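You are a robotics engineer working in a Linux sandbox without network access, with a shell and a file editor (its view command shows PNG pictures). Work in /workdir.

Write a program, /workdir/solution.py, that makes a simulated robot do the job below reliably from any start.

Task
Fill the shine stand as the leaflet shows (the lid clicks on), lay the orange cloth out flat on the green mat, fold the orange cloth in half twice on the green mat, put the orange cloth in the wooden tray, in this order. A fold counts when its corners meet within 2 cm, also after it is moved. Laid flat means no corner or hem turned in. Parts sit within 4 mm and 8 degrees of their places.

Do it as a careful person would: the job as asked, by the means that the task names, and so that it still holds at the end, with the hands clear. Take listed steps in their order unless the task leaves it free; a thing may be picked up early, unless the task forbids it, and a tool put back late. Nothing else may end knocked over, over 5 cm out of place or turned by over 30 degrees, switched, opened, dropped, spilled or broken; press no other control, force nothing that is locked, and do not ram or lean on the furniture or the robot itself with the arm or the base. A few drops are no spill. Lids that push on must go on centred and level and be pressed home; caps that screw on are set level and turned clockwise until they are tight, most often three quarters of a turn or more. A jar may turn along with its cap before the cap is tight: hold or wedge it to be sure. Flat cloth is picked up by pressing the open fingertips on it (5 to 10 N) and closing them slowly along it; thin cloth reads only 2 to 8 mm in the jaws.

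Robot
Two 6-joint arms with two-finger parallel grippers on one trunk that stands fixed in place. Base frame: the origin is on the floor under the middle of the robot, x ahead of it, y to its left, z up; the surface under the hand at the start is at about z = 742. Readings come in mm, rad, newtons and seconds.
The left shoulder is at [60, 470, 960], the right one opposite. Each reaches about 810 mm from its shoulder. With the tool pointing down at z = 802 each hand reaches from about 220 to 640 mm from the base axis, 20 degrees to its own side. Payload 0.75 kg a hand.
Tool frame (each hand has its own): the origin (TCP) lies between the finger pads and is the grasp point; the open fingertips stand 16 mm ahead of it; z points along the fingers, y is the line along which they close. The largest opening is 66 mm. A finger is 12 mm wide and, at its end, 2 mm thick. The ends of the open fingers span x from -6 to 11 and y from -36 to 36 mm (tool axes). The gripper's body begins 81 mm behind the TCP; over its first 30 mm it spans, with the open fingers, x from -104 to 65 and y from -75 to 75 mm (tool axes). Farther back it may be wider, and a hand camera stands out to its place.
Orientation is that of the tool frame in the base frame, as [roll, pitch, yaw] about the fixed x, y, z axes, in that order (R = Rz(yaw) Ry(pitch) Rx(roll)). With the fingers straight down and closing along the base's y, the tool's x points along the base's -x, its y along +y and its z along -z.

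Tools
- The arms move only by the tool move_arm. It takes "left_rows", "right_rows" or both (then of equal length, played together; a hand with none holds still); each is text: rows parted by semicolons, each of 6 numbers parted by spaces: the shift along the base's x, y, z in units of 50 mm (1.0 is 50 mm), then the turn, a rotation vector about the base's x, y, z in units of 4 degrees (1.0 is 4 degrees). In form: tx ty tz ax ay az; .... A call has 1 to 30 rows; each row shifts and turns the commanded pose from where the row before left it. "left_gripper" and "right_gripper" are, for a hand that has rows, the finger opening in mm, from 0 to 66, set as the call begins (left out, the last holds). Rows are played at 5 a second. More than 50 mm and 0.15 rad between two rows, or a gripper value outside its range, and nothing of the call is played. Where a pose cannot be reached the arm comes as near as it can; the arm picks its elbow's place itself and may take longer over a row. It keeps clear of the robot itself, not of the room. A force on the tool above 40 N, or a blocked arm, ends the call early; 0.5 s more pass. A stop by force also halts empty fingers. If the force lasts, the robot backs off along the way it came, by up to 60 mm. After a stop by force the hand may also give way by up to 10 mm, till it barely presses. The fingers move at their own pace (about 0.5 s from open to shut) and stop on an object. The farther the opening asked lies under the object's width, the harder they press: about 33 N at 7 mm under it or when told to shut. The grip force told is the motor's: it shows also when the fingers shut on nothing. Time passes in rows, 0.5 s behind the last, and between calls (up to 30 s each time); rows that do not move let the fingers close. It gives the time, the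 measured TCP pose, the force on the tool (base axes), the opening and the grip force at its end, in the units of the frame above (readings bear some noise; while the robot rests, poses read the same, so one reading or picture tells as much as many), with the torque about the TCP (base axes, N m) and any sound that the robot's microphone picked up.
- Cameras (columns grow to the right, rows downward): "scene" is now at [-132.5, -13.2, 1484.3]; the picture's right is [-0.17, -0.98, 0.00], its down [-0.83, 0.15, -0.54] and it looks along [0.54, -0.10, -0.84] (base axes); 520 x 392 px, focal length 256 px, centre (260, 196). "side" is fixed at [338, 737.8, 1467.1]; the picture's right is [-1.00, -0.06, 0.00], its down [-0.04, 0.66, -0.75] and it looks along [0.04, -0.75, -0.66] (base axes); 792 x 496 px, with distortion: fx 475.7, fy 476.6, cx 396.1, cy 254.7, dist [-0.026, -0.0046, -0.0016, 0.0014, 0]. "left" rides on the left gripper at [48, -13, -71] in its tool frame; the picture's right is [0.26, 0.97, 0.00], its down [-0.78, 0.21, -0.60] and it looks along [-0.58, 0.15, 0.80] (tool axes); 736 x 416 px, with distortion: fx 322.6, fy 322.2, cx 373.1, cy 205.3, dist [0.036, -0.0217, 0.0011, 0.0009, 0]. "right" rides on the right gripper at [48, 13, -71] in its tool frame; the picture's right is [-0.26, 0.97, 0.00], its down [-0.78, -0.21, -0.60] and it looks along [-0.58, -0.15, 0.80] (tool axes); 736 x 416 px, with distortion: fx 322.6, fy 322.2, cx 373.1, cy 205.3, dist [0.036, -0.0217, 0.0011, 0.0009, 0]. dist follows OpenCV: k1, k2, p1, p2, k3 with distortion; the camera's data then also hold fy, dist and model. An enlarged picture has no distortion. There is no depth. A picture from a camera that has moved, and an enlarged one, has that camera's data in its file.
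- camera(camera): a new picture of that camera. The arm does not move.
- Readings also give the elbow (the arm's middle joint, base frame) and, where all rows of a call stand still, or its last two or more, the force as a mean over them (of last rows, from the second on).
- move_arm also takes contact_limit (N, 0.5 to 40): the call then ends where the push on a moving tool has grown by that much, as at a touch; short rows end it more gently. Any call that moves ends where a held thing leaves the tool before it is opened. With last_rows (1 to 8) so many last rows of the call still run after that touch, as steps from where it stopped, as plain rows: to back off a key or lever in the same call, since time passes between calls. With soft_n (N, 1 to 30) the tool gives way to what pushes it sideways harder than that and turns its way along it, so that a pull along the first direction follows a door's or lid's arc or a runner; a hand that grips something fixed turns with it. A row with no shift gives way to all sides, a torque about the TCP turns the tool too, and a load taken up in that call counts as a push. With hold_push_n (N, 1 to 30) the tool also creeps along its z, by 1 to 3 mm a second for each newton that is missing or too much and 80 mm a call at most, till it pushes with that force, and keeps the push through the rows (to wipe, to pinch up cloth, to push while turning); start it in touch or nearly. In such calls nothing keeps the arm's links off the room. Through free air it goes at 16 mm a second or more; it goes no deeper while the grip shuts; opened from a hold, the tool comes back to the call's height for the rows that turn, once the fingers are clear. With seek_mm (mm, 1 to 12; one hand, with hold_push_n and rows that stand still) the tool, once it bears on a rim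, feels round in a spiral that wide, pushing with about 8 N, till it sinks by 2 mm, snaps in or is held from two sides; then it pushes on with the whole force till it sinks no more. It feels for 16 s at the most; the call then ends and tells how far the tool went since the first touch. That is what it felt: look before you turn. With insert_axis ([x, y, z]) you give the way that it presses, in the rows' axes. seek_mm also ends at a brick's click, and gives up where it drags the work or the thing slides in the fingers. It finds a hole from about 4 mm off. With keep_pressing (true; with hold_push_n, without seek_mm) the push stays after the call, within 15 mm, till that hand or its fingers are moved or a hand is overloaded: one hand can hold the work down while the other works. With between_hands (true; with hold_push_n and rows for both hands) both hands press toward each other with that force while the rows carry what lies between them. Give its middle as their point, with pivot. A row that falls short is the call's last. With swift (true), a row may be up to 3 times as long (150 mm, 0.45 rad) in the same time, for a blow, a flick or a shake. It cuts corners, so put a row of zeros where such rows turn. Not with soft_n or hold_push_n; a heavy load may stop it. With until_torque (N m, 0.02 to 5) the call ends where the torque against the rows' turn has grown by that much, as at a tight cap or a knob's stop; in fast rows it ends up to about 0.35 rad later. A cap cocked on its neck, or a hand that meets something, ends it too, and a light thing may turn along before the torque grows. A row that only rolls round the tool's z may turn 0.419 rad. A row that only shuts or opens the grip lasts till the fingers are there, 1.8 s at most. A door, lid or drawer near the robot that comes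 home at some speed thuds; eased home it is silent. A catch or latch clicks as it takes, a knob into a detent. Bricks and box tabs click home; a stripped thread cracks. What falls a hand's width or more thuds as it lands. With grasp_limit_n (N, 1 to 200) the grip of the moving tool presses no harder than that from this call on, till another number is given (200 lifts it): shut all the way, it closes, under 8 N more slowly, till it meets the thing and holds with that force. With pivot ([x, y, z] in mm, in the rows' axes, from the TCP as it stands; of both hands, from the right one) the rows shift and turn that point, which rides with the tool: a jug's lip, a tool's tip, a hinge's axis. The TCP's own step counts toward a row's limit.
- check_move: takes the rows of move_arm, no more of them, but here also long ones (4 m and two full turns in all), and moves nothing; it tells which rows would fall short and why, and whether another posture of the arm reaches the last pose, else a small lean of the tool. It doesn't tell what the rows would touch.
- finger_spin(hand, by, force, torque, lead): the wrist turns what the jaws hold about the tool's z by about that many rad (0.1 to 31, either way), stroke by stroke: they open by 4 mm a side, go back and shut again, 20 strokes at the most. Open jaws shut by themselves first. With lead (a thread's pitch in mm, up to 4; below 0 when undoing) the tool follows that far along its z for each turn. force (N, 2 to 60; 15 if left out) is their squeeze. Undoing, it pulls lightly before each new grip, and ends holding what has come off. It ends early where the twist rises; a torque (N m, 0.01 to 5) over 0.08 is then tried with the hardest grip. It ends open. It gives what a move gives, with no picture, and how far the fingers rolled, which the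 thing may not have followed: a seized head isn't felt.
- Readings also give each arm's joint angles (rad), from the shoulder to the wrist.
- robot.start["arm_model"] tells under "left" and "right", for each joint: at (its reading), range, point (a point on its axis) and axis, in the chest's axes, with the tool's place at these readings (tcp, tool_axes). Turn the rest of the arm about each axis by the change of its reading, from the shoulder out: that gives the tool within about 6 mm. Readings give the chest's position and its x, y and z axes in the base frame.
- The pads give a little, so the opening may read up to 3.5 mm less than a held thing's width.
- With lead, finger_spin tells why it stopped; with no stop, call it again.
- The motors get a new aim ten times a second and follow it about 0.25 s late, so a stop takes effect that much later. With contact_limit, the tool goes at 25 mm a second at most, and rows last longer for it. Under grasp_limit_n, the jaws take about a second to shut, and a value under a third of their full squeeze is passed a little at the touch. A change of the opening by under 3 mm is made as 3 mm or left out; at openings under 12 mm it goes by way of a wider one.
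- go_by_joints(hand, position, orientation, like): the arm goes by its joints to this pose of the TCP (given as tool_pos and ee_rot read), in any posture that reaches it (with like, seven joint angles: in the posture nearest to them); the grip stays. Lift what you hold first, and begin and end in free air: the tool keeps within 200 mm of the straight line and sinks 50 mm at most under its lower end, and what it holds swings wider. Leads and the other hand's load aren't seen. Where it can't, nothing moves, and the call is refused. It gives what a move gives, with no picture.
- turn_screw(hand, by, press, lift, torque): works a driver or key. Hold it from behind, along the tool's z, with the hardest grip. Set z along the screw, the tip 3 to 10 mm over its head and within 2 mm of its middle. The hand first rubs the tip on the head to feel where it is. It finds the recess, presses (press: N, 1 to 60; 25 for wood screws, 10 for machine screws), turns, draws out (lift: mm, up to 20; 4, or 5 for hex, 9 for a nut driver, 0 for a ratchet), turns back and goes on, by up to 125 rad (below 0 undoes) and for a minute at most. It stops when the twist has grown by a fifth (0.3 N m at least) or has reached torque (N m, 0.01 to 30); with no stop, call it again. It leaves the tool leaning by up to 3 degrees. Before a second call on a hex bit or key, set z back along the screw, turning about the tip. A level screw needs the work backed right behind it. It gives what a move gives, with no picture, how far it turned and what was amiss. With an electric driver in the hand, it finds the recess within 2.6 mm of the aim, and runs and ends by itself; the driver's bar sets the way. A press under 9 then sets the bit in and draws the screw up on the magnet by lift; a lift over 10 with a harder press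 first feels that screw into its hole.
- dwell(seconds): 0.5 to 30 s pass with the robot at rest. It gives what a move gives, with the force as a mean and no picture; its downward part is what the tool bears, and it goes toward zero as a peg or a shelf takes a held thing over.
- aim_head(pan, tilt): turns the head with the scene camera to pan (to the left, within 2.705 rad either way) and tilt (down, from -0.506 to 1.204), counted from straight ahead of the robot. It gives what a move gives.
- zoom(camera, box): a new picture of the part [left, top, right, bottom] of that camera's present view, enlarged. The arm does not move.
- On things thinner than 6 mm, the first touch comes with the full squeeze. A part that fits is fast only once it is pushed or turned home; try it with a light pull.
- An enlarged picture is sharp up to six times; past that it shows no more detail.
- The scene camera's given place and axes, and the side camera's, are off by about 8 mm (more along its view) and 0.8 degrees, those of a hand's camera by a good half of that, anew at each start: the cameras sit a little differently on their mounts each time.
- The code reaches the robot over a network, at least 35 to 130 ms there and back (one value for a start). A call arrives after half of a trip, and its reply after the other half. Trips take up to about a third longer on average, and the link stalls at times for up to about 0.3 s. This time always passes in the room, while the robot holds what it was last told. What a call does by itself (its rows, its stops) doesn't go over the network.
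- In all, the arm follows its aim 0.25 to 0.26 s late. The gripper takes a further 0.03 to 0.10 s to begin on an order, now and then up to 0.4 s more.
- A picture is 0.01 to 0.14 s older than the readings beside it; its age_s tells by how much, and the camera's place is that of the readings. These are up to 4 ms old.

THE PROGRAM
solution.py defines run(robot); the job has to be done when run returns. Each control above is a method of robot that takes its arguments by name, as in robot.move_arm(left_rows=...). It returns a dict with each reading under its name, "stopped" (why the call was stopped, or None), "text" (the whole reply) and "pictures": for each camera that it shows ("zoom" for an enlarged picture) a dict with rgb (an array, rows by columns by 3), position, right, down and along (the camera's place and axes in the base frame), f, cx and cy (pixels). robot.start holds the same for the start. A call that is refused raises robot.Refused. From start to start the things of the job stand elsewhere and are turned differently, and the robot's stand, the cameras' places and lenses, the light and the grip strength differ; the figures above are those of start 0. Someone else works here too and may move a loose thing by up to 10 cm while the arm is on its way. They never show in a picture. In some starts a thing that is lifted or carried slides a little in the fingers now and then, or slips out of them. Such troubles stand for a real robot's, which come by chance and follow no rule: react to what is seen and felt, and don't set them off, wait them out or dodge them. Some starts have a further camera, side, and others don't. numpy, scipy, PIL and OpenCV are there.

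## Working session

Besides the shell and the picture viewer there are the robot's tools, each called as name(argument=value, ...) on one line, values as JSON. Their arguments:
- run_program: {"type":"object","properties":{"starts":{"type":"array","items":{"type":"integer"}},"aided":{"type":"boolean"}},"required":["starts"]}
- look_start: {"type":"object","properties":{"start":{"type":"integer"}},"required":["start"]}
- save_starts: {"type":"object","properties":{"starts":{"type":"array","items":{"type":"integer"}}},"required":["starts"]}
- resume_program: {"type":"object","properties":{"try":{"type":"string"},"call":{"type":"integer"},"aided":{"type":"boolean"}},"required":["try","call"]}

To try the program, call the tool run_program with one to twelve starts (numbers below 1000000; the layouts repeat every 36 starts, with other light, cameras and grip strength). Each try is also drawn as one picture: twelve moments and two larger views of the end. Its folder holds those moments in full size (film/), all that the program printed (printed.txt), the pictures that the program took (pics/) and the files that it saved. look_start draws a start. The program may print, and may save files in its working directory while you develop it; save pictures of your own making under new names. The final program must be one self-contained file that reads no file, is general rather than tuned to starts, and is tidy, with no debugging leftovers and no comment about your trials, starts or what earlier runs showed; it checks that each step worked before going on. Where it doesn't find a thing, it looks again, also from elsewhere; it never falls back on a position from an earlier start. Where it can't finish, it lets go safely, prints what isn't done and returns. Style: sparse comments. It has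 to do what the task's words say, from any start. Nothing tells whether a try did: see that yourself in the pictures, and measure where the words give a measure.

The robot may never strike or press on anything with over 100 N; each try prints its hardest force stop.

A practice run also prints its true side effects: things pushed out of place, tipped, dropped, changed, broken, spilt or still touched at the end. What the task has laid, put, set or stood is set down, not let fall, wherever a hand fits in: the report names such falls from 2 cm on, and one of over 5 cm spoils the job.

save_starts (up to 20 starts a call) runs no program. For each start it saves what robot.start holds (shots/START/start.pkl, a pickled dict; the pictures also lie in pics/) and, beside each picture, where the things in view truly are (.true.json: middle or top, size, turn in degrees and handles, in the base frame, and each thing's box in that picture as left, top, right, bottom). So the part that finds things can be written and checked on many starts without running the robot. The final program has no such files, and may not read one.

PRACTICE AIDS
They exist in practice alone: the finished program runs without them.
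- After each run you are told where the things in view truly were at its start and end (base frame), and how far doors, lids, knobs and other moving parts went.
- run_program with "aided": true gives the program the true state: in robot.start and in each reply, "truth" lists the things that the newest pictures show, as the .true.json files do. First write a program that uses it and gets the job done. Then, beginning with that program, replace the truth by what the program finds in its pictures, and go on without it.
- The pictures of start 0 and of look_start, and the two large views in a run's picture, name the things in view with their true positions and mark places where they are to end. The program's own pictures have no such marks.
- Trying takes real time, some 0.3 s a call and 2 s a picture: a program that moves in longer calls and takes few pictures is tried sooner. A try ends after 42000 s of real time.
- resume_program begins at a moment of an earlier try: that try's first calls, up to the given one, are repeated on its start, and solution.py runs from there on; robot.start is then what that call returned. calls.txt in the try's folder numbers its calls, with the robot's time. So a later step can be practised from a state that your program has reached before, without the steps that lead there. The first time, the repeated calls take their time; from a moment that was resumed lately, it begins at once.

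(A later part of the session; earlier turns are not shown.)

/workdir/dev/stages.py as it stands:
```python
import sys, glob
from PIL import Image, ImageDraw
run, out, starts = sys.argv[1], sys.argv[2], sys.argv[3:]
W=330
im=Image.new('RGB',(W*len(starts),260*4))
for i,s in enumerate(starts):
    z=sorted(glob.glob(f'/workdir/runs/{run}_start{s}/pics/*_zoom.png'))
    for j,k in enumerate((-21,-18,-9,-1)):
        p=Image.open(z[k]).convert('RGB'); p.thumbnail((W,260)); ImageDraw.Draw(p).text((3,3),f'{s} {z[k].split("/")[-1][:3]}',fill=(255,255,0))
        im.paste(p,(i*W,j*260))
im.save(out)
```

```bash
cd /workdir && cat src/fill.py
```

```text
from devlib import *
from calib import *
from things import *
from clear import *

# ---------------------------------------------------------------- filling the stand

POCKET_FLOOR, HOLDER_TOP, LID_SEAT = 8.0, 28.0, 21.0
PAD = np.array([2.5, 0.0, 10.0])
ROBOT_BASE = Solid(Pose([-120, 0, 0]), (300, 700), 0, 870)
DOUBT = []  # DEV


class Part:
    """A loose part: where the fingertips take it, and its seat and the rim round that on the stand."""

    def __init__(self, kind, width, tip_z, spot, seat_z, rim_z, foot=TABLE_Z):
        self.kind, self.width, self.tip_z, self.foot = kind, width, tip_z, foot
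        self.seat, self.depth = at_height(spot, seat_z), rim_z - seat_z
        self.rise = kind.height - tip_z + 14
        self.pose = self.doubted = None
        self.turns = np.radians(np.arange(-180, 180, 180 if kind.period else 15))
        half = kind.half + kind.radius
        self.points = (block(np.r_[-half, 0], np.r_[half, kind.height], 10) if kind.period
                       else lathe((kind.radius, 0), (kind.radius, kind.height))[::3])

    @property
    def solid(self):
        return Solid(self.pose, self.kind.half, self.kind.radius, self.pose.p[2] + self.kind.height)

    def grip(self, yaw, tilt, shift):
        """The tool's pose in the part's frame."""
        axes = rot_z(yaw) @ rot_y(-tilt) @ TOOL_DOWN
        height = self.tip_z + 6 * np.cos(tilt) + 6 * abs(np.sin(tilt))
        return Pose(height * UP + shift * towards(yaw) - axes @ PAD, axes)


class Filling:
    def __init__(self, rig, mat):
        self.rig, self.mat, self.arm = rig, mat, rig.left
        self.tin = Part(TIN, 52, 13, TIN_POCKET, POCKET_FLOOR, STAND_TOP)
        self.lid = Part(LID, 54, 2, TIN_POCKET, POCKET_FLOOR + LID_SEAT, POCKET_FLOOR + TIN.height)
        self.brush = Part(BRUSH, 34, 15, SLOT, POCKET_FLOOR, STAND_TOP)
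        self.bottle = Part(BOTTLE, 31, 28, BOTTLE_POCKET, POCKET_FLOOR, STAND_TOP)
        self.dauber = Part(DAUBER, 24, 82, BUSH, POCKET_FLOOR, BUSH_TOP, foot=TABLE_Z + 4)
        self.parts = [self.tin, self.lid, self.brush, self.bottle, self.dauber]
        self.middle = mat.apply([-40, 340, 0])
        self.stand, self.fixed = None, [ROBOT_BASE]

    def solids(self, but=None):
        return self.fixed + [part.solid for part in self.parts if part is not but and part.pose]

    def close_views(self, point):
        views = [look_from_hand(self.rig, self.arm, point, turn) for turn in (-0.9, 0.4)]
        self.rig.park(self.arm)
        return views

    def head_view(self, point, radius):
        view = self.rig.head_view(point, radius)
        hide_arm(view, self.arm)
        return view

    def outlooks(self):
        """Views of the stand's surroundings, each with the half sides of what to search in it."""
        yield self.head_view(self.middle + 20 * UP, 330), (260, 280)
        yield self.head_view(self.middle + 20 * UP, 450), (330, 400)
        for shift in ((-90, -70, 0), (-90, 80, 0), (70, 80, 0), (70, -70, 0)):
            view = look_from_hand(self.rig, self.arm, self.middle + shift, distance=260)
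            self.rig.park(self.arm)
            yield view, (330, 400)

    def locate(self, part, view, half):
        """Finds a loose part on the table or on top of the stand."""
        pose, support = part.kind.search(view, self.middle, half, part.foot)
        if pose:
            top = view.project(pose.p + part.kind.height * UP)
            raised = view.on_level(top, TABLE_Z + STAND_TOP + part.kind.height)
            if box_distance(self.stand.local(raised), STAND.half, 0) < 0:
                pose, support = part.kind.search(view, raised, (90, 90), TABLE_Z + STAND_TOP)
        if part is self.dauber and part.pose and support <= DAUBER.enough:
            # It has room to lean in its holder.
            pose, support = fit_pose([view], DAUBER.pieces, Pose(part.pose.p), [0.1, 0.1, 0, 0.04, 0.04, 0],
                                     (12, 9, 6, 3, 1.5, 0.8))
        log('   ', part.kind.name, round(support, 2), end='')  # DEV
        if support > part.kind.enough:
            part.pose = pose
        return support > part.kind.enough

    def survey(self, first):
        """Looks for the parts from first on."""
        for view, half in self.outlooks():
            found = [self.locate(part, view, half) for part in self.parts[self.parts.index(first):]]
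            log()  # DEV
            if found[0]:
                return view
            keep('lost', view)  # DEV
        raise Trouble("the %s was not found" % first.kind.name)

    def find_stand(self):
        for view, half in self.outlooks():
            self.stand, support = STAND.search(view, self.middle, half)
            if support > STAND.enough:
                break
        else:
            raise Trouble("the shine stand was not found")
        plate = find_plate(view, self.middle, (300, 400))
        self.survey(self.dauber)
        pose, support = STAND.refine(self.close_views(self.stand.p + STAND_TOP * UP), self.stand)
        log('stand', round(support, 2), self.mat.local(self.stand.p), self.mat.local(pose.p), round((pose.yaw - self.mat.yaw) * 57, 2))  # DEV
        if support > STAND.enough:
            self.stand = pose
        self.fixed += [Solid(self.stand, STAND.half, 0, TABLE_Z + STAND_TOP),
                       post(self.stand.apply(at_height(BUSH, 0)), 12, TABLE_Z + BUSH_TOP),
                       Solid(Pose(self.dauber.pose.p, self.mat.R), (20, 20), 0, TABLE_Z + HOLDER_TOP + 2)]
        if plate:
            self.fixed += [Solid(*plate, 1, TABLE_Z + 9), Solid(plate[0], plate[1] - 15, 0, TABLE_Z + 28)]

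    def goal(self, part):
        if part is self.lid:
            return Pose(self.tin.pose.p + LID_SEAT * UP)
        return self.stand @ Pose(part.seat, rot_z(np.pi / 2))

    def plan(self, part):
        """A grip and the part's pose in its seat; a slot that is too far otherwise is entered leaning."""
        goal = self.goal(part)
        for lean in (0, 0.2, 0.28) if part is self.brush else (0,):
            planned = self.roomiest(part, Pose(goal.p + 14 * lean * UP, rot_y(-lean) @ goal.R))
            if planned:
                log('lean', lean)  # DEV
                return planned
        raise Trouble("the %s is out of reach" % part.kind.name)

    def merit(self, tool, points, solids):
        """How much room the hand has at that pose, less the strain on the arm."""
        arm = self.arm
        if not (arm.can_take(tool) and arm.can_take(tool.shifted(45 * UP))):
            return -np.inf
        q = arm.joints_for(tool)
        return min(clearance(tool, solids, points), 12) - 0.5 * q[5] ** 2 - 2 * q[3] ** 2 - 25 * max(0, q[1] - 0.85)

    def roomiest(self, part, goal):
        """The grip and the turn of the goal that leave the hand most room; None if there are none."""
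        solids, turns = self.solids(part), part.turns
        wide, narrow = hand_points(min(66, part.width + 14)), hand_points(min(66, part.width + 8))
        best = (-np.inf,)
        for shift in (0, 12, -12) if part.kind.period else (0,):
            for tilt in np.radians([0, 8, -8, 16, -16, 22, -22, 28, -28, 34, -34, 40, -40, 48, 56]):
                grips = [part.grip(turn, tilt, shift) for turn in turns]
                taking = np.array([self.merit(part.pose @ grip, wide, solids) for grip in grips])
                setting = np.array([self.merit(goal @ grip, narrow, solids[:1] + solids[2:]) for grip in grips])
                score = (min(taking.max(), setting.max()) + 0.2 * (taking.max() + setting.max())
                         - 8 * abs(tilt) - 0.05 * abs(shift))
                if score > best[0]:
                    best = score, grips[taking.argmax()], turns[setting.argmax()] - turns[taking.argmax()]
                    chosen = np.round([score, taking.max(), setting.max(), shift, tilt * 57.3])  # DEV
        if best[0] == -np.inf:
            return None
        log('plan', part.kind.name, chosen)  # DEV
        return best[1], goal.turned(best[2])

    def turned_clear(self, part, goal, grip):
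        """The goal, turned where a changed grip would leave the hand too little room at it."""
        beside = [solid for solid in self.solids(part) if not solid.covers(goal.p)]
        hand = hand_points(min(66, part.width + 8))
        turns = sorted(part.turns, key=abs)
        merits = [min(self.merit(goal.turned(turn) @ grip, hand, beside), 3) - 3 * abs(turn) for turn in turns]
        if np.argmax(merits): log('  TURNED', turns[np.argmax(merits)], merits[0], max(merits))  # DEV
        return goal.turned(turns[np.argmax(merits)])

    def travel(self, goal, points, solids, **options):
        """Goes to goal at the lowest height at which points, in the tool's frame, pass over everything."""
        arm = self.arm
        for lift in range(0, 160, 8):
            height = max(arm.aim.p[2], goal.p[2]) + lift
            ends = [arm.eased(Pose(at_height(pose.p, height), pose.R), 10) for pose in (arm.aim, goal)]
            if min(clearance(pose, solids, points) for pose in arm.line(*ends, 24)) > 9:
                break
        return self.rig.move({arm: ends + [goal]}, step=30, rest=3, **options)

    def withdraw(self, rise):
        arm = self.arm
        top = at_height(arm.aim.p, max(arm.aim.p[2] + rise + 10, TABLE_Z + 160))
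        way = [arm.aim.shifted(rise * UP), arm.easy_tool(top, arm.aim.yaw), arm.home]
        if not self.rig.move({arm: way}, free=False):
            self.rig.move({arm: [arm.easy_tool(top, arm.aim.yaw), arm.home]})

    @property
    def holding(self):
        return self.arm.opening > 5

    def take(self, part):
        """Grips the part; returns the grip and the part's pose in its seat, or None."""
        rig, arm = self.rig, self.arm
        overview = self.survey(part)
        grip, goal = self.plan(part)
        expected, opening = part.pose, min(66, part.width + 14)
        if not self.travel((expected @ grip).shifted(part.rise * UP), hand_points(66), self.solids(), grip=66):
            return None
        view = hand_view(rig, arm)
        turn = 0.03 if part.kind.period else 0
        pose, support = fit_pose([view], part.kind.pieces, expected, [1, 1, 1, 0, 0, turn])
        log('  near', round(support, 2), pose.p - expected.p, ptruth(rig, self.mat, part.kind, pose))  # DEV
        keep(part.kind.name + ' near', view, pose)  # DEV
        if support < 0.45 or norm(expected.twist_to(pose) * [1, 1, 1, 0, 0, 60]) > 5:
            # It has been moved, or it lies askew: that shows if it is found in the same place again.
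            again = part.doubted is not None and norm(part.doubted - expected.p) < 3
            part.doubted = expected.p
            if not again:
                return None
            pose, support = fit_pose([view, overview], part.kind.pieces, expected, [5, 5, 5, 0.15, 0.15, 3 * turn],
                                     (12, 8, 5, 3, 1.5))
            log('  askew', round(support, 2), expected.twist_to(pose) * S6, ptruth(rig, self.mat, part.kind, pose))  # DEV
        if support > 0.45:
            part.pose = pose
        tool = part.pose @ grip
        rig.move({arm: [tool.shifted((part.rise - 8) * UP)]}, grip=opening)
        rig.settle({arm: tool.shifted((part.rise - 9) * UP)}, 1.5, 2)
        if rig.move({arm: [tool]}, step=8, rest=1) and arm.pose.p[2] < tool.p[2] + 4:
            rig.move({arm: [tool]}, grip=0, grasp_limit_n=25, free=False)
            st(rig, '  shut', arm)  # DEV
            if abs(arm.opening - part.width) < 5:
                grip = part.pose.inverse() @ arm.pose
                return grip.shifted(-grip.R[:, 1] * (grip.p @ grip.R[:, 1])), goal
            rig.move({arm: [tool]}, grip=opening, free=False)
        return None

    def in_hand(self, part, grip):
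        """Where the tool is on the held part, as the hand and the head see it."""
        arm = self.arm
        if arm.opening < part.width - 5:
            # It has slid down and hangs by its narrow top.
            grip = grip.shifted((part.kind.height - 8 - grip.apply(PAD)[2]) * UP)
        middle = arm.pose.apply(grip.local(part.kind.height / 2 * UP))
        views = [hand_view(self.rig, arm), self.head_view(middle, 140)]
        local = [view.placed(arm.pose.inverse() @ view.pose) for view in views]
        # The dauber's wooden shaft hangs before wood and brass.
        pieces = [(grip.local(points), ANY_EDGE if part is self.dauber and tint is YELLOW else tint)
                  for points, tint in part.kind.pieces]
        spread = [3, 0.5, 2, 0 if part is self.brush else 0.005, 0.06, 0.005]
        slip, support = max((fit_pose(local, pieces, Pose(np.zeros(3)), spread, reaches, PAD)
                             for reaches in ((3, 1.5, 0.8), (6, 3, 1.5, 0.8), (14, 9, 6, 3, 1.5, 0.8))),
                            key=lambda fit: fit[1])
        log('  in hand', round(support, 2), slip.apply(PAD) - PAD, np.degrees(rotvec(slip.R)), ptruth(self.rig, self.mat, part.kind, arm.pose @ slip @ grip.inverse()))  # DEV
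        keep(part.kind.name + ' held', views, arm.pose, grip, slip)  # DEV
        return grip @ slip.inverse() if support > 0.3 else grip

    def insert(self, tool, depth):
        """Lowers the held part by depth past a rim, stirring where it catches."""
        rig, arm = self.rig, self.arm
        tool = tool.shifted(-0.8 * towards(arm.outward(tool.p)))
        rig.move({arm: [tool.shifted((depth + 4) * UP)]}, step=5, rest=1)
        rig.settle({arm: tool.shifted((depth + 3) * UP)}, 1.0, 2)
        height, radii = depth, [3.5, 2.5, 2.5, 1.5]
        ways = np.r_[circle(np.zeros(3), 1, 12)[0], np.zeros((1, 3))]
        for _ in range(10):
            level = height - 4.5 if height > max(depth - 7, 4.5) else min(height - 7, -1.5)
            rig.move({arm: [tool.shifted(level * UP)]}, step=2.5, rest=1, free=False)
            before, height = height, arm.pose.p[2] - tool.p[2]
            caught = height > min(before - 1, depth - 2.5)
            st(rig, '  down %.1f' % height, arm)  # DEV
            if height < (3.5 if caught else 2.5) or (caught and not radii) or not self.holding:
                break
            if caught:
                radius = radii.pop()
                rig.play({arm: [arm.straining(tool.shifted(height * UP + radius * way), 2.5 * way - 4.5 * UP)
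                                for way in ways]}, free=False)
                height = arm.pose.p[2] - tool.p[2]
                st(rig, '  stir', arm)  # DEV
                arm.aim_anew()
        return height < 3.5 and self.holding

    def carry(self, part, grip, goal, depth):
        """Brings the held part into a seat of that depth; returns the last grip and whether it sank home."""
        rig, arm = self.rig, self.arm
        rig.move({arm: [arm.aim.shifted((36 if part is self.dauber else 12) * UP)]}, step=8, free=False)
        for _ in range(5):
            points = np.r_[hand_points(part.width), grip.local(part.points)]
            if self.holding:
                goal = self.turned_clear(part, goal, grip)
                self.travel((goal @ grip).shifted((depth + 12) * UP), points, self.solids(part))
            if not self.holding:
                break
            planned, grip = grip, self.in_hand(part, grip)
            if norm(planned.twist_to(grip)[3:]) < 0.1 and self.insert(goal @ grip, depth):
                return grip, True
            peek(rig, goal.p + 25 * UP, 90)  # DEV
        return grip, False

    def press_lid(self, snaps):
        """Presses on the lid with the shut fingertips until it clicks."""
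        rig, arm = self.rig, self.arm
        top = self.lid.pose.p + LID.height * UP
        tool = arm.easy_tool(top, arm.outward(top))
        tool = tool.shifted(-tool.R @ FINGERTIP)
        rig.move({arm: [tool.shifted(12 * UP)]}, grip=0, rest=3)
        rig.move({arm: [tool.shifted(1.5 * UP)]}, step=3, free=False)
        for force in (8, 16, 23, 29, 34, 38):
            if not rig.move({arm: [arm.aim]}, rows=3, rest=1, push=-force * UP) or rig.snaps > snaps:
                break
        st(rig, '  pressed %d' % force, arm)  # DEV
        rig.move({arm: [tool.shifted(3 * UP), tool.shifted(25 * UP)]}, rows=3, free=False)
        rig.move({arm: [arm.aim]}, grip=66, rest=2, free=False)

    def sits(self, part, goal, views):
        """Whether the pictures show the part in its seat."""
        if part is self.dauber:
            pose, support = fit_pose(views, DAUBER.pieces[:1], goal, [0, 0, 1.5, 0.05, 0.05, 0], (9, 5, 3, 1.5))
        else:
            turns = [0, 0.02, 0.02] if part is self.brush else [0.02, 0.02, 0]
            pose, support = fit_pose(views, part.kind.pieces, goal, [1.5, 1.5, 1.5] + turns)
        middle = part.kind.height / 2 * UP
        log('  placed', round(support, 2), pose.apply(middle) - goal.apply(middle), goal.twist_to(pose)[3:] * 57, ptruth(self.rig, self.mat, part.kind, goal))  # DEV
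        keep(part.kind.name + ' placed', views, pose)  # DEV
        part.pose = Pose(at_height(pose.apply(middle), goal.p[2]), goal.R)
        return (support > 0.3 and norm(pose.apply(middle) - goal.apply(middle)) < 5
                and norm(goal.twist_to(pose)[3:]) < 0.07)

    def checked(self, part, view):
        """Whether the part is in its seat; in doubt it is looked at from two more sides."""
        goal = self.goal(part)
        overview = self.head_view(goal.p + 30 * UP, 140)
        if self.sits(part, goal, [view, overview]):
            if DOUBT: log('  DOUBT', self.sits(part, goal, self.close_views(goal.p + part.kind.height * UP) + [overview]))  # DEV
            return True
        return self.sits(part, goal, self.close_views(goal.p + part.kind.height * UP) + [overview])

    def put(self, part):
        rig, arm = self.rig, self.arm
        taken = self.take(part)
        if not taken:
            self.withdraw(part.rise)
            return False
        (grip, goal), snaps = taken, rig.snaps
        grip, home = self.carry(part, grip, goal, part.depth)
        if self.holding and not home:
            self.carry(part, grip, part.pose, TABLE_Z + HOLDER_TOP - part.foot if part is self.dauber else 3)
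        if self.holding:
            rig.move({arm: [arm.pose]}, rows=2, push=-2 * UP)
            rig.move({arm: [arm.aim]}, grip=min(66, part.width + 10), free=False)
        rig.move({arm: [arm.aim.shifted(part.rise * UP)]}, step=12, rest=3, free=False)
        if home and part is self.lid:
            part.pose = goal
            self.press_lid(snaps)
            home = rig.snaps > snaps
        view = hand_view(rig, arm)
        self.withdraw(20)
        return home and self.checked(part, view)

    def fill(self):
        self.find_stand()
        for part in self.parts:
            if not any(self.put(part) for _ in range(5)):
                raise Trouble("the %s could not be set in its place" % part.kind.name)
        log('ALL FILLED'); snap(self.rig, 'stand', self.stand.p + 30 * UP, 200); checkpoint(self.rig, self.mat, 'filled')  # DEV
```

```bash
cd /workdir && python3 dev/stages.py 107 tmp/s1.png 838 839 841 842 843 844 && python3 dev/stages.py 107 tmp/s2.png 845 846 847 848 849 && cat src/things.py && cat runs/107_start837/printed.txt && tail -30 runs/107_start837/calls.txt | cut -c1-220
```

```text
from core import *
from calib import *

# ---------------------------------------------------------------- rigid things

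# Weights on the logarithms of red, green and blue that tell a piece from what is round it.
DARK, LIGHT, BLUE, YELLOW, RED = np.array([[-0.2, -0.3, -0.3], [0, 0.2, 0.7], [-0.6, 0, 0.6], [0.4, 0.3, -0.7],
                                           [0.8, -1.1, 0.3]])
ANY_EDGE = np.zeros(3)


def lathe(*rings, at=(0, 0)):
    """Points on circles, each given as (radius, height)."""
    return np.concatenate([circle(at_height(at, z), radius, 48)[0] for radius, z in rings])


def slab(half_x, half_y, low, high, rounding=0.0, at=(0, 0)):
    ball = lathe(*[(np.cos(a), np.sin(a)) for a in np.linspace(-1.5, 1.5, 9)])[::3] if rounding else np.zeros((1, 3))
    corners = [(at[0] + x * (half_x - rounding), at[1] + y * (half_y - rounding), z)
               for x in (-1, 1) for y in (-1, 1) for z in (low + rounding, high - rounding)]
    return np.concatenate([corner + rounding * ball for corner in corners])


def log_colours(rgb):
    return np.log(blur(rgb, 0.7) + 8)


def silhouette(view, pose, pieces):
    """Points, pixels, outward normals and tints along the outlines of convex pieces, the top one first."""
    found, hulls = [], []
    for points, tint in pieces:
        pixels = view.project(pose.apply(points)).astype(np.float32)
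        ring = cv2.convexHull(pixels, clockwise=True, returnPoints=False)[:, 0]
        ring = np.r_[ring, ring[0]]
        run = np.r_[0, np.cumsum(norm(np.diff(points[ring], axis=0)))]
        stops = np.linspace(0, run[-1], int(np.clip(run[-1] / 3, 16, 90)), endpoint=False) + 0.1
        spots, ahead = (np.stack([np.interp(stops + shift, run, column) for column in points[ring].T], -1)
                        for shift in (0, 0.2))
        at, normals = view.across(pose.apply(spots), (ahead - spots) @ pose.R.T)
        keep = view.inside(at, 3) & (sample(view.hidden, at[None])[0] == 0)
        for hull in hulls:
            keep &= [cv2.pointPolygonTest(hull, (float(x), float(y)), True) < -1 for x, y in at]
        hulls.append(pixels[ring])
        found.append((spots[keep], at[keep], normals[keep], np.tile(tint, (keep.sum(), 1))))
    return join(found)


def match_edges(view, colours, pose, pieces, reach):
    """Finds the pieces' outlines within reach mm; also tells how many points were sought."""
    points, pixels, normals, tints = silhouette(view, pose, pieces)
    if len(points) == 0:
        return (points, pixels, normals), 0
    span = np.ceil(max(reach * view.scale(pose.apply(points)).mean(), 2))
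    offsets = np.arange(-span, span + 0.1, 0.5)
    changes = -np.gradient(profiles(colours, pixels, normals, offsets, (-1, 0, 1)), axis=1)
    unsigned = 0.55 * np.minimum(norm(changes), 0.1 + 0.1 * norm(changes))
    slopes = np.where(tints.any(1)[:, None], (changes * tints[:, None]).sum(2), unsigned)
    shift, height = peaks(slopes * (1 - 0.5 * (offsets / span) ** 2), offsets)
    keep = height > 0.018
    return (points[keep], (pixels + shift[:, None] * normals)[keep], normals[keep]), len(points)


def fit_pose(views, pieces, pose, spread, reaches=(6, 3, 1.5, 0.8), pivot=(0, 0, 0)):
    """The pose that fits the pictures best, and the share of the outline that is seen there.

    spread tells how far the pose may shift along, and turn about, its own axes at pivot."""
    colours = [log_colours(view.rgb) for view in views]
    free = np.diag(np.array(spread, float))[np.flatnonzero(spread)]
    x, support = np.zeros(len(free)), 0.0

    def place(x):
        return pose @ Pose(pivot).moved(x @ free) @ Pose(pivot).inverse()

    def errors(x):
        moved = place(x)
        return np.concatenate([misfit(view, moved.apply(points), pixels, normals)
                               for view, (points, pixels, normals) in zip(views, matches)])

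    for reach in reaches:
        matches, sought = zip(*[match_edges(*pair, place(x), pieces, reach) for pair in zip(views, colours)])
        if len(errors(x)) < 14:
            return pose, 0.0
        slack = max(0.5, reach * views[0].scale(pose.apply(pivot)) / 4)
        x = solve(lambda x: np.r_[errors(x), x * 0.5], x, np.full(len(x), 0.1), loss="cauchy", f_scale=slack).x
        support = (np.abs(errors(x)) < 2 * slack).sum() / max(sum(sought), 30)
    return place(x), support


def level_grid(centre, half, z):
    return np.stack(np.mgrid[-half[0]:half[0]:2.0, -half[1]:half[1]:2.0, 0:1], -1)[:, :, 0] + at_height(centre, z)


def shades(view):
    """Red over green, green over blue and brightness, each against the table's wood."""
    logs = log_colours(view.rgb)
    image = np.dstack([logs[..., :2] - logs[..., 1:], logs[..., 1]])
    wood = (np.abs(image[..., :2] - [0.16, 0.4]) < [0.14, 0.2]).all(2) & (view.hidden == 0)
    return image - np.float32(np.median(image[wood], 0) if wood.mean() > 0.05 else [0.15, 0.35, 4.9])


class Patch:
    """A level cut through a thing, and its shade with the leeway of that."""

    def __init__(self, z, half, radius, shade, leeway):
        self.z, self.half, self.radius, self.shade, self.leeway = z, half, radius, shade, leeway

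    def scores(self, view, image, grid, yaws):
        pixels = view.project(grid + self.z * UP)
        like = np.exp(-0.5 * norm((image - self.shade) / self.leeway) ** 2) * (view.hidden == 0)
        plan = sample(like, pixels) * view.inside(pixels)
        size = int(norm(self.half) + self.radius + 10) // 2
        window = 2.0 * np.stack(np.mgrid[-size:size + 1, -size:size + 1], -1)
        scores = []
        for yaw in yaws:
            distance = box_distance(window @ rot_z(yaw)[:2, :2], self.half, self.radius)
            inside, border = distance < 0, (distance > 3) & (distance < 10)
            scores.append(cv2.filter2D(plan, -1, inside / inside.sum() - 0.7 * border / border.sum()))
        return np.maximum(scores, 0)


class Kind:
    """What a thing looks like; its own frame lies in the middle of its foot."""

    def __init__(self, name, half, radius, height, pieces, patches, period=0, enough=0.55):
        self.name, self.half, self.radius, self.height = name, np.array(half, float), radius, height
        self.pieces, self.patches, self.period, self.enough = pieces, patches, np.radians(period), enough

    def refine(self, views, pose):
        reaches = (24, 12, 6, 3, 1.5, 0.8)[0 if self.half.min() > 100 else 2:]
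        return fit_pose(views, self.pieces, pose, [6, 6, 0, 0, 0, 0.08 if self.period else 0], reaches)

    def search(self, view, centre, half, foot=TABLE_Z):
        """The likeliest pose of the thing, standing within half of centre, and its support."""
        grid = level_grid(centre, half, foot)
        yaws = np.radians(np.arange(0, 180, 6)) if self.period else [0.0]
        image = shades(view)
        scores = np.prod([patch.scores(view, image, grid, yaws) for patch in self.patches], 0)
        scores **= 1 / len(self.patches)
        top = scores.max(0)
        cells = np.argwhere((top == ndimage.maximum_filter(top, 11)) & (top > max(0.15, 0.5 * top.max())))
        fits = [self.refine([view], Pose(grid[i, j], rot_z(yaws[scores[:, i, j].argmax()] + turn)))
                for i, j in sorted(cells, key=lambda cell: -top[tuple(cell)])[:4]
                for turn in np.arange(0, max(self.period - 0.1, 0.1), np.pi / 2)]
        return max(fits, key=lambda fit: fit[1], default=(None, 0.0))


TIN = Kind("wax tin", (0, 0), 26, 29,
           [(lathe((23.05, 29)), DARK)],
           [Patch(29, (0, 0), 22, (0.07, -0.18, -0.8), (0.08, 0.07, 0.35))], enough=0.62)
LID = Kind("tin lid", (0, 0), 27, 10,
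           [(lathe((18.5, 10)), BLUE), (lathe((21.3, 10)), YELLOW), (lathe((27, 9), (27, 5)), BLUE)],
           [Patch(9, (0, 0), 26, (-0.56, -0.92, -0.6), (0.2, 0.2, 0.35))])
BRUSH = Kind("brush", (52, 14), 3, 30,
             [(slab(54.7, 16.75, 12.5, 30.2, 4), RED)],
             [Patch(24, (51, 13), 3, (0.56, -0.18, -0.65), (0.2, 0.14, 0.5))], period=180)
BOTTLE = Kind("bottle", (0, 0), 16, 70,
              [(lathe((9.6, 69.7), (9.6, 56.3)), DARK), (lathe((9.6, 56.3), (16, 48.3), (16, 31)), LIGHT),
               (lathe((16, 31), (16, 22.5)), DARK), (lathe((16, 22.5), (16, 0)), BLUE)],
              [Patch(64, (0, 0), 10, (-0.14, -0.32, -1.1), (0.1, 0.12, 0.6)),
               Patch(28, (0, 0), 13, (-0.13, -0.27, 0.3), (0.08, 0.1, 0.35))])
DAUBER = Kind("dauber", (0, 0), 13, 106,
              [(lathe((12.8, 104.3), (11, 88.3)), DARK), (lathe((11.4, 88.3), (11.4, 80)), YELLOW),
               (lathe((5.5, 80), (5.5, 2), (4, 0)), YELLOW)],
              [Patch(98, (0, 0), 13, (-0.02, -0.22, -0.9), (0.08, 0.09, 0.55)),
               Patch(12, (18, 18), 1, (-0.33, -0.42, -0.5), (0.12, 0.12, 0.5))], enough=0.48)

STAND_TOP, BUSH_TOP = 18.0, 38.0
TIN_POCKET, BOTTLE_POCKET, SLOT, BUSH = (-24.4, 50.1), (-24.4, -45.0), (35.6, 25.0), (35.5, -66.3)
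STAND = Kind("shine stand", (65, 90), 0, STAND_TOP,
             [(lathe((5.6, BUSH_TOP), at=BUSH), DARK), (lathe((12, BUSH_TOP), (12, STAND_TOP), at=BUSH), YELLOW),
              (lathe((26.9, STAND_TOP), at=TIN_POCKET), DARK), (lathe((16.8, STAND_TOP), at=BOTTLE_POCKET), DARK),
              (slab(15.1, 52.1, STAND_TOP, STAND_TOP, at=SLOT), DARK)]
             + [(lathe((3.6, STAND_TOP), (2.5, STAND_TOP + 1), at=(56.3 * x, 81.2 * y)), BLUE)
                for x in (-1, 1) for y in (-1, 1)] + [(slab(65, 90, 0, STAND_TOP), YELLOW)],
             [Patch(14, (65, 90), 0, (0.12, 0.16, 0), (0.06, 0.08, 0.5))], period=360)
TRAY = Kind("wooden tray", (128, 114), 0, 26,
            [(slab(127, 113, 0, 25.5, 2), 0.5 * DARK + RED)],
            [Patch(16, (128, 114), 0, (0.2, 0, -0.6), (0.1, 0.12, 0.45))], period=180)


def find_plate(view, centre, half):
    """The blue plate of the next job, as a pose and half sides; None if it is not in view."""
    grid = level_grid(centre, half, TABLE_Z + 6)
    pixels = view.project(grid)
    blue = (norm((sample(shades(view), pixels)[..., :2] - [-0.45, -0.66])) < 0.17) & view.inside(pixels)
    blue = cv2.morphologyEx(blue.astype(np.uint8), cv2.MORPH_OPEN, disc(2))
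    if blue.sum() < 1500:
        return None
    middle, size, angle = cv2.minAreaRect(grid[largest_blob(blue) > 0][:, :2].astype(np.float32))
    return Pose(at_height(middle, TABLE_Z), rot_z(np.radians(angle))), np.array(size) / 2
Stopped: the dauber was not found. Not done: fill the shine stand; lay the cloth flat and fold it twice; put the cloth in the tray.
133 181.1 s camera
134 182.4 s move_arm
135 184.1 s move_arm
136 185.3 s move_arm
137 187.1 s move_arm
138 190.8 s move_arm
139 190.9 s camera
140 191.1 s zoom
141 192.4 s move_arm
142 193.4 s move_arm
143 194.3 s move_arm
144 195.2 s go_by_joints
145 197.2 s move_arm
146 197.3 s camera
147 200.5 s move_arm
148 200.6 s zoom
149 200.7 s zoom
150 203.6 s move_arm
151 203.7 s camera
152 205.9 s move_arm
153 208.2 s move_arm
154 208.3 s camera
155 209.9 s move_arm
156 212.6 s move_arm
157 212.7 s camera
158 214.8 s move_arm
159 218.0 s move_arm
160 218.1 s camera
161 220.7 s move_arm
162 221.6 s move_arm
```

View /workdir/tmp/s1.png

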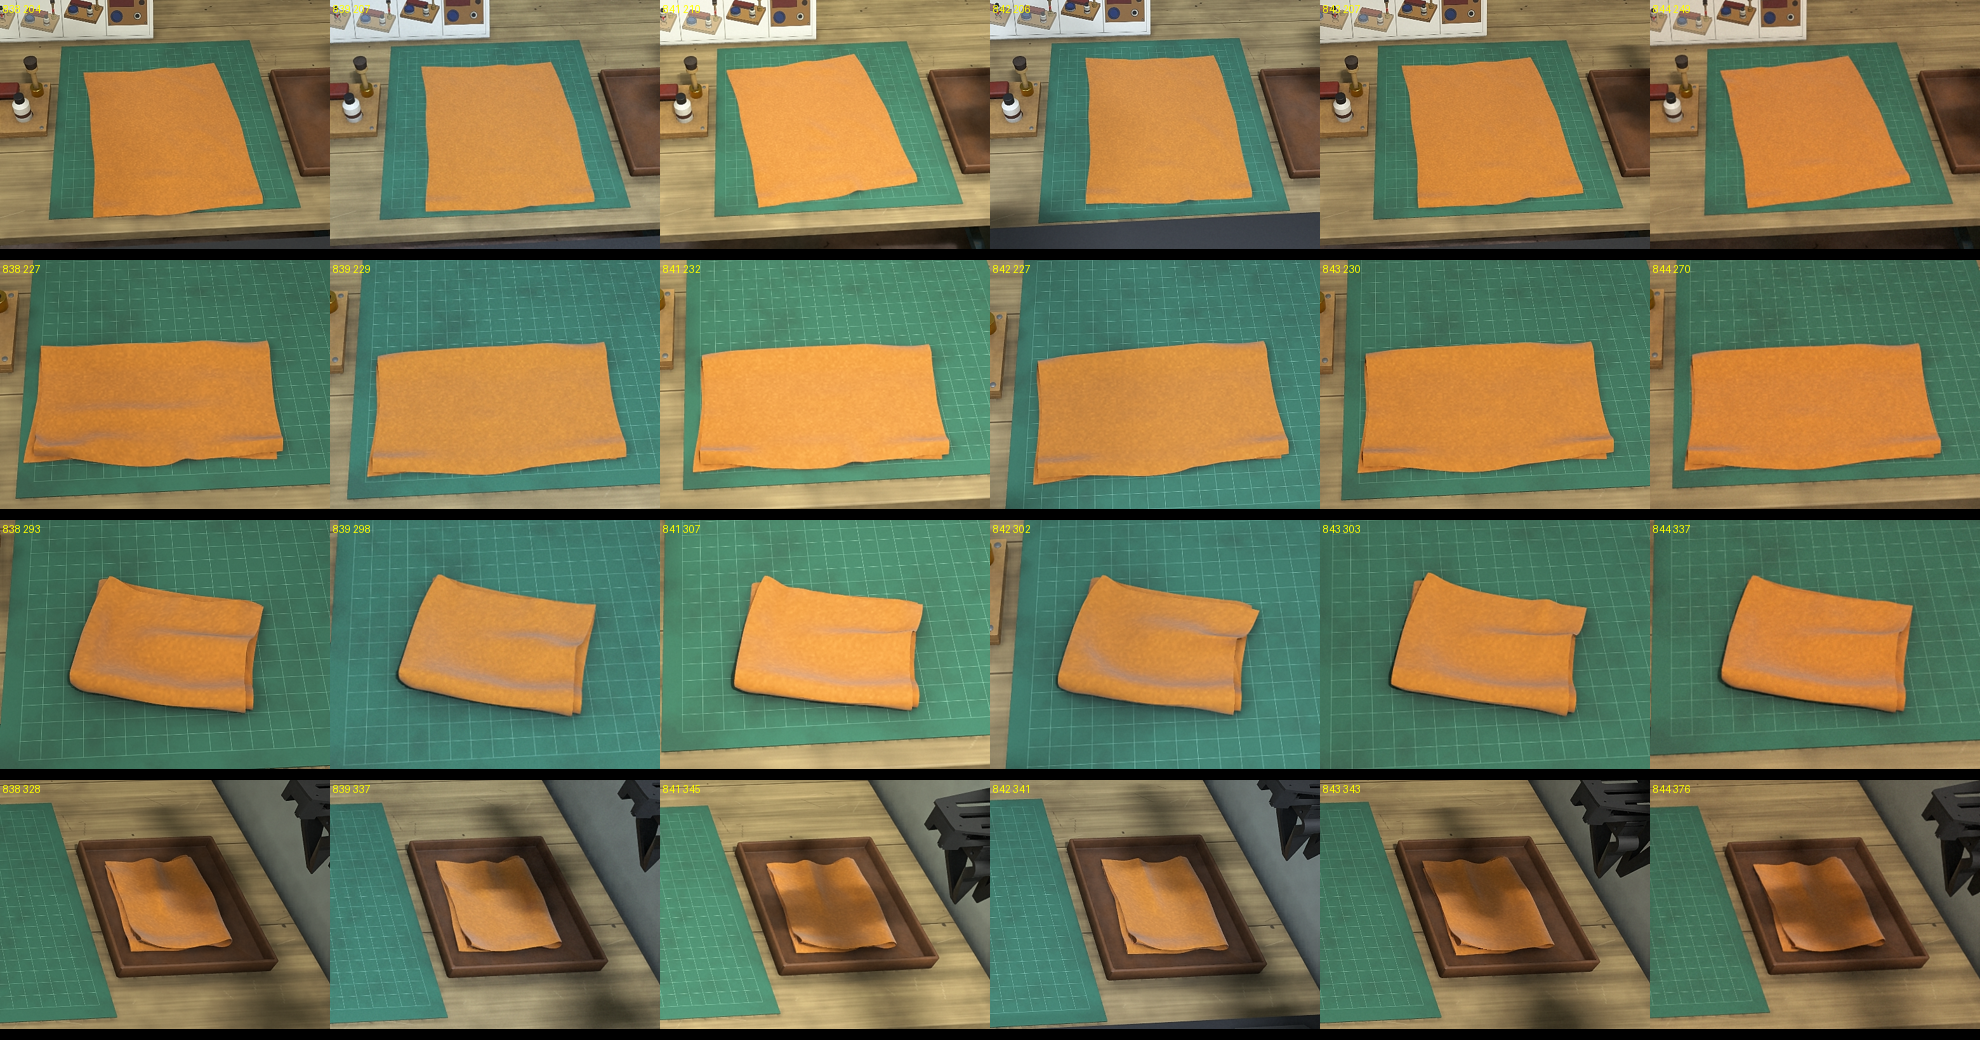

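View /workdir/tmp/s2.png

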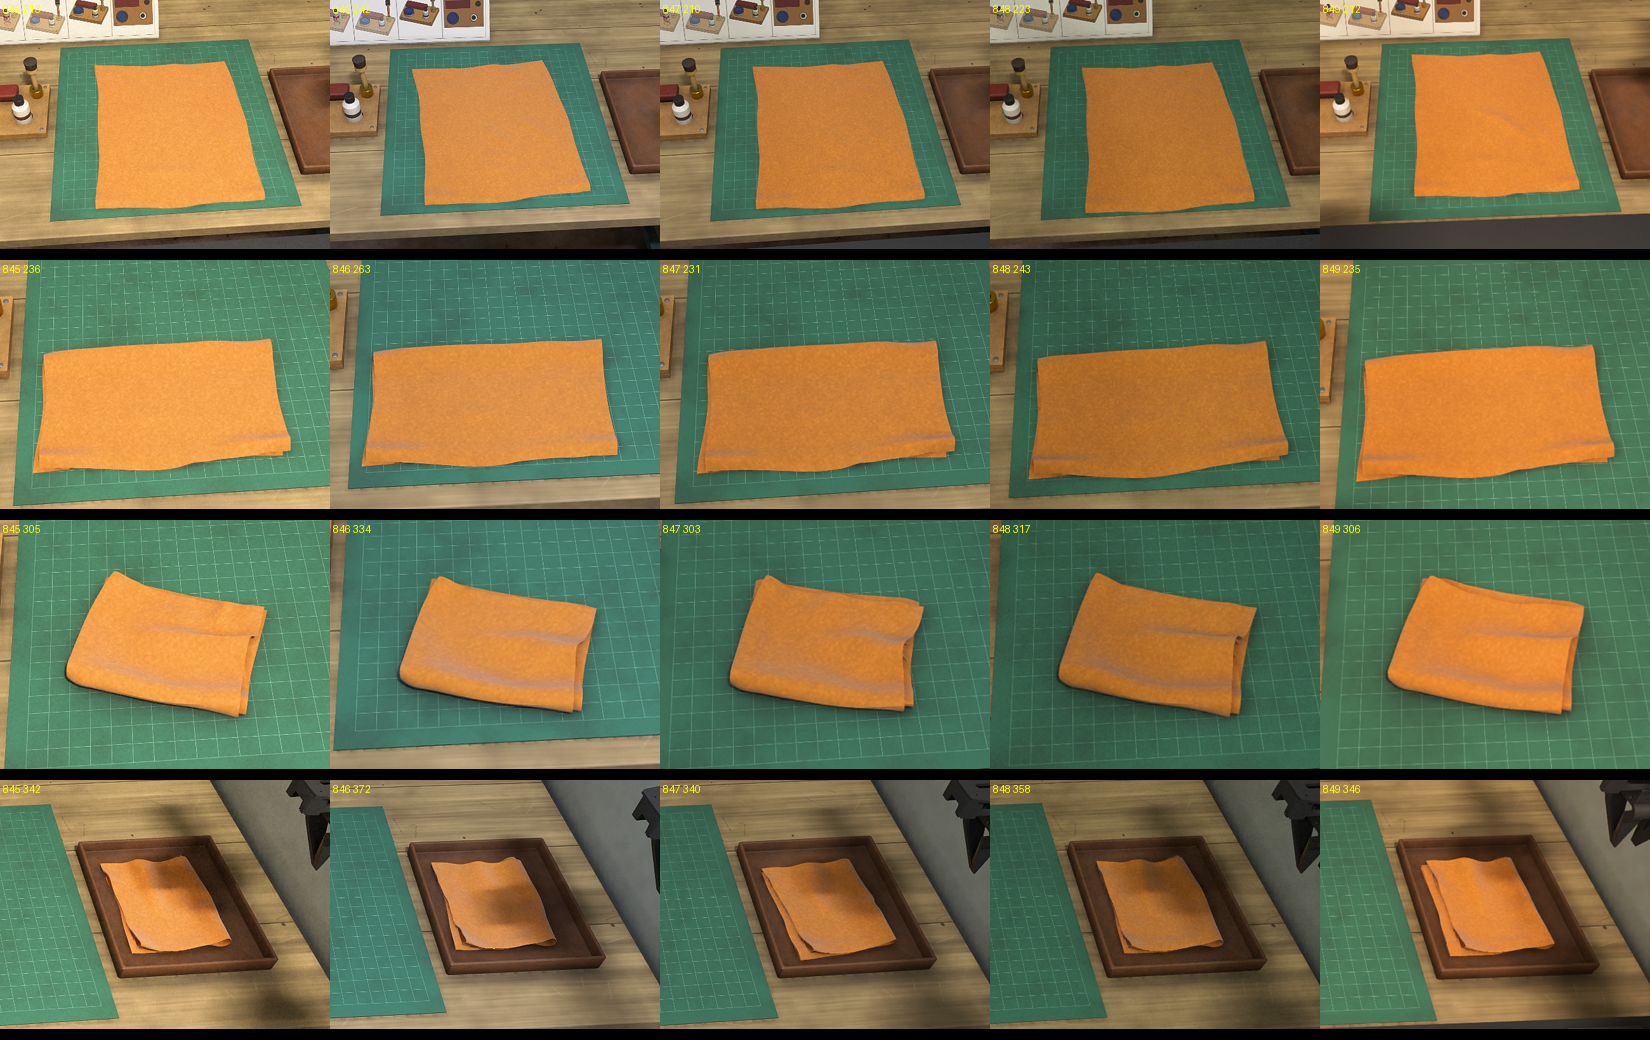

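```bash
cd /workdir && grep -l "Stopped" runs/*/printed.txt | while read f; do echo "$f: $(grep Stopped $f | cut -c1-110)"; done | sort -t/ -k2 -n | tail -70; ls -d runs/* | wc -l
```

```text
runs/072_start12/printed.txt: Stopped: the cloth could not be folded neatly. Not done: lay the cloth flat and fold it twice; put the cloth i
runs/072_start7/printed.txt: Stopped: the brush could not be set in its place. Not done: fill the shine stand; lay the cloth flat and fold 
runs/080_start73/printed.txt: Stopped: the cloth could not be folded neatly. Not done: lay the cloth flat and fold it twice; put the cloth i
runs/080_start79/printed.txt: Stopped: the dauber was not found. Not done: fill the shine stand; lay the cloth flat and fold it twice; put t
runs/081_start109/printed.txt: Stopped: the cloth could not be folded neatly. Not done: lay the cloth flat and fold it twice; put the cloth i
runs/081_start115/printed.txt: Stopped: the cloth could not be folded neatly. Not done: lay the cloth flat and fold it twice; put the cloth i
runs/081_start116/printed.txt: Stopped: the cloth could not be folded neatly. Not done: lay the cloth flat and fold it twice; put the cloth i
runs/081_start121/printed.txt: Stopped: the cloth could not be folded neatly. Not done: lay the cloth flat and fold it twice; put the cloth i
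runs/081_start74/printed.txt: Stopped: the cloth could not be folded neatly. Not done: lay the cloth flat and fold it twice; put the cloth i
runs/081_start76/printed.txt: Stopped: the cloth could not be folded neatly. Not done: lay the cloth flat and fold it twice; put the cloth i
runs/081_start82/printed.txt: Stopped: the cloth could not be folded neatly. Not done: lay the cloth flat and fold it twice; put the cloth i
runs/081_start83/printed.txt: Stopped: the cloth could not be folded neatly. Not done: lay the cloth flat and fold it twice; put the cloth i
runs/081_start89/printed.txt: Stopped: the cloth could not be folded neatly. Not done: lay the cloth flat and fold it twice; put the cloth i
runs/088_start221/printed.txt: Stopped: the cloth could not be folded neatly. Not done: lay the cloth flat and fold it twice; put the cloth i
runs/088_start225/printed.txt: Stopped: the cloth could not be folded neatly. Not done: lay the cloth flat and fold it twice; put the cloth i
runs/098_start32/printed.txt: Stopped: the brush is out of reach. Not done: fill the shine stand; lay the cloth flat and fold it twice; put 
runs/100_start176/printed.txt: Stopped: the cloth could not be folded neatly. Not done: lay the cloth flat and fold it twice; put the cloth i
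runs/100_start48/printed.txt: Stopped: the cloth could not be folded neatly. Not done: lay the cloth flat and fold it twice; put the cloth i
runs/101_start444/printed.txt: Stopped: the dauber was not found. Not done: fill the shine stand; lay the cloth flat and fold it twice; put t
runs/102_start696/printed.txt: Stopped: the bottle was not found. Not done: fill the shine stand; lay the cloth flat and fold it twice; put t
runs/107_start837/printed.txt: Stopped: the dauber was not found. Not done: fill the shine stand; lay the cloth flat and fold it twice; put t
589
```

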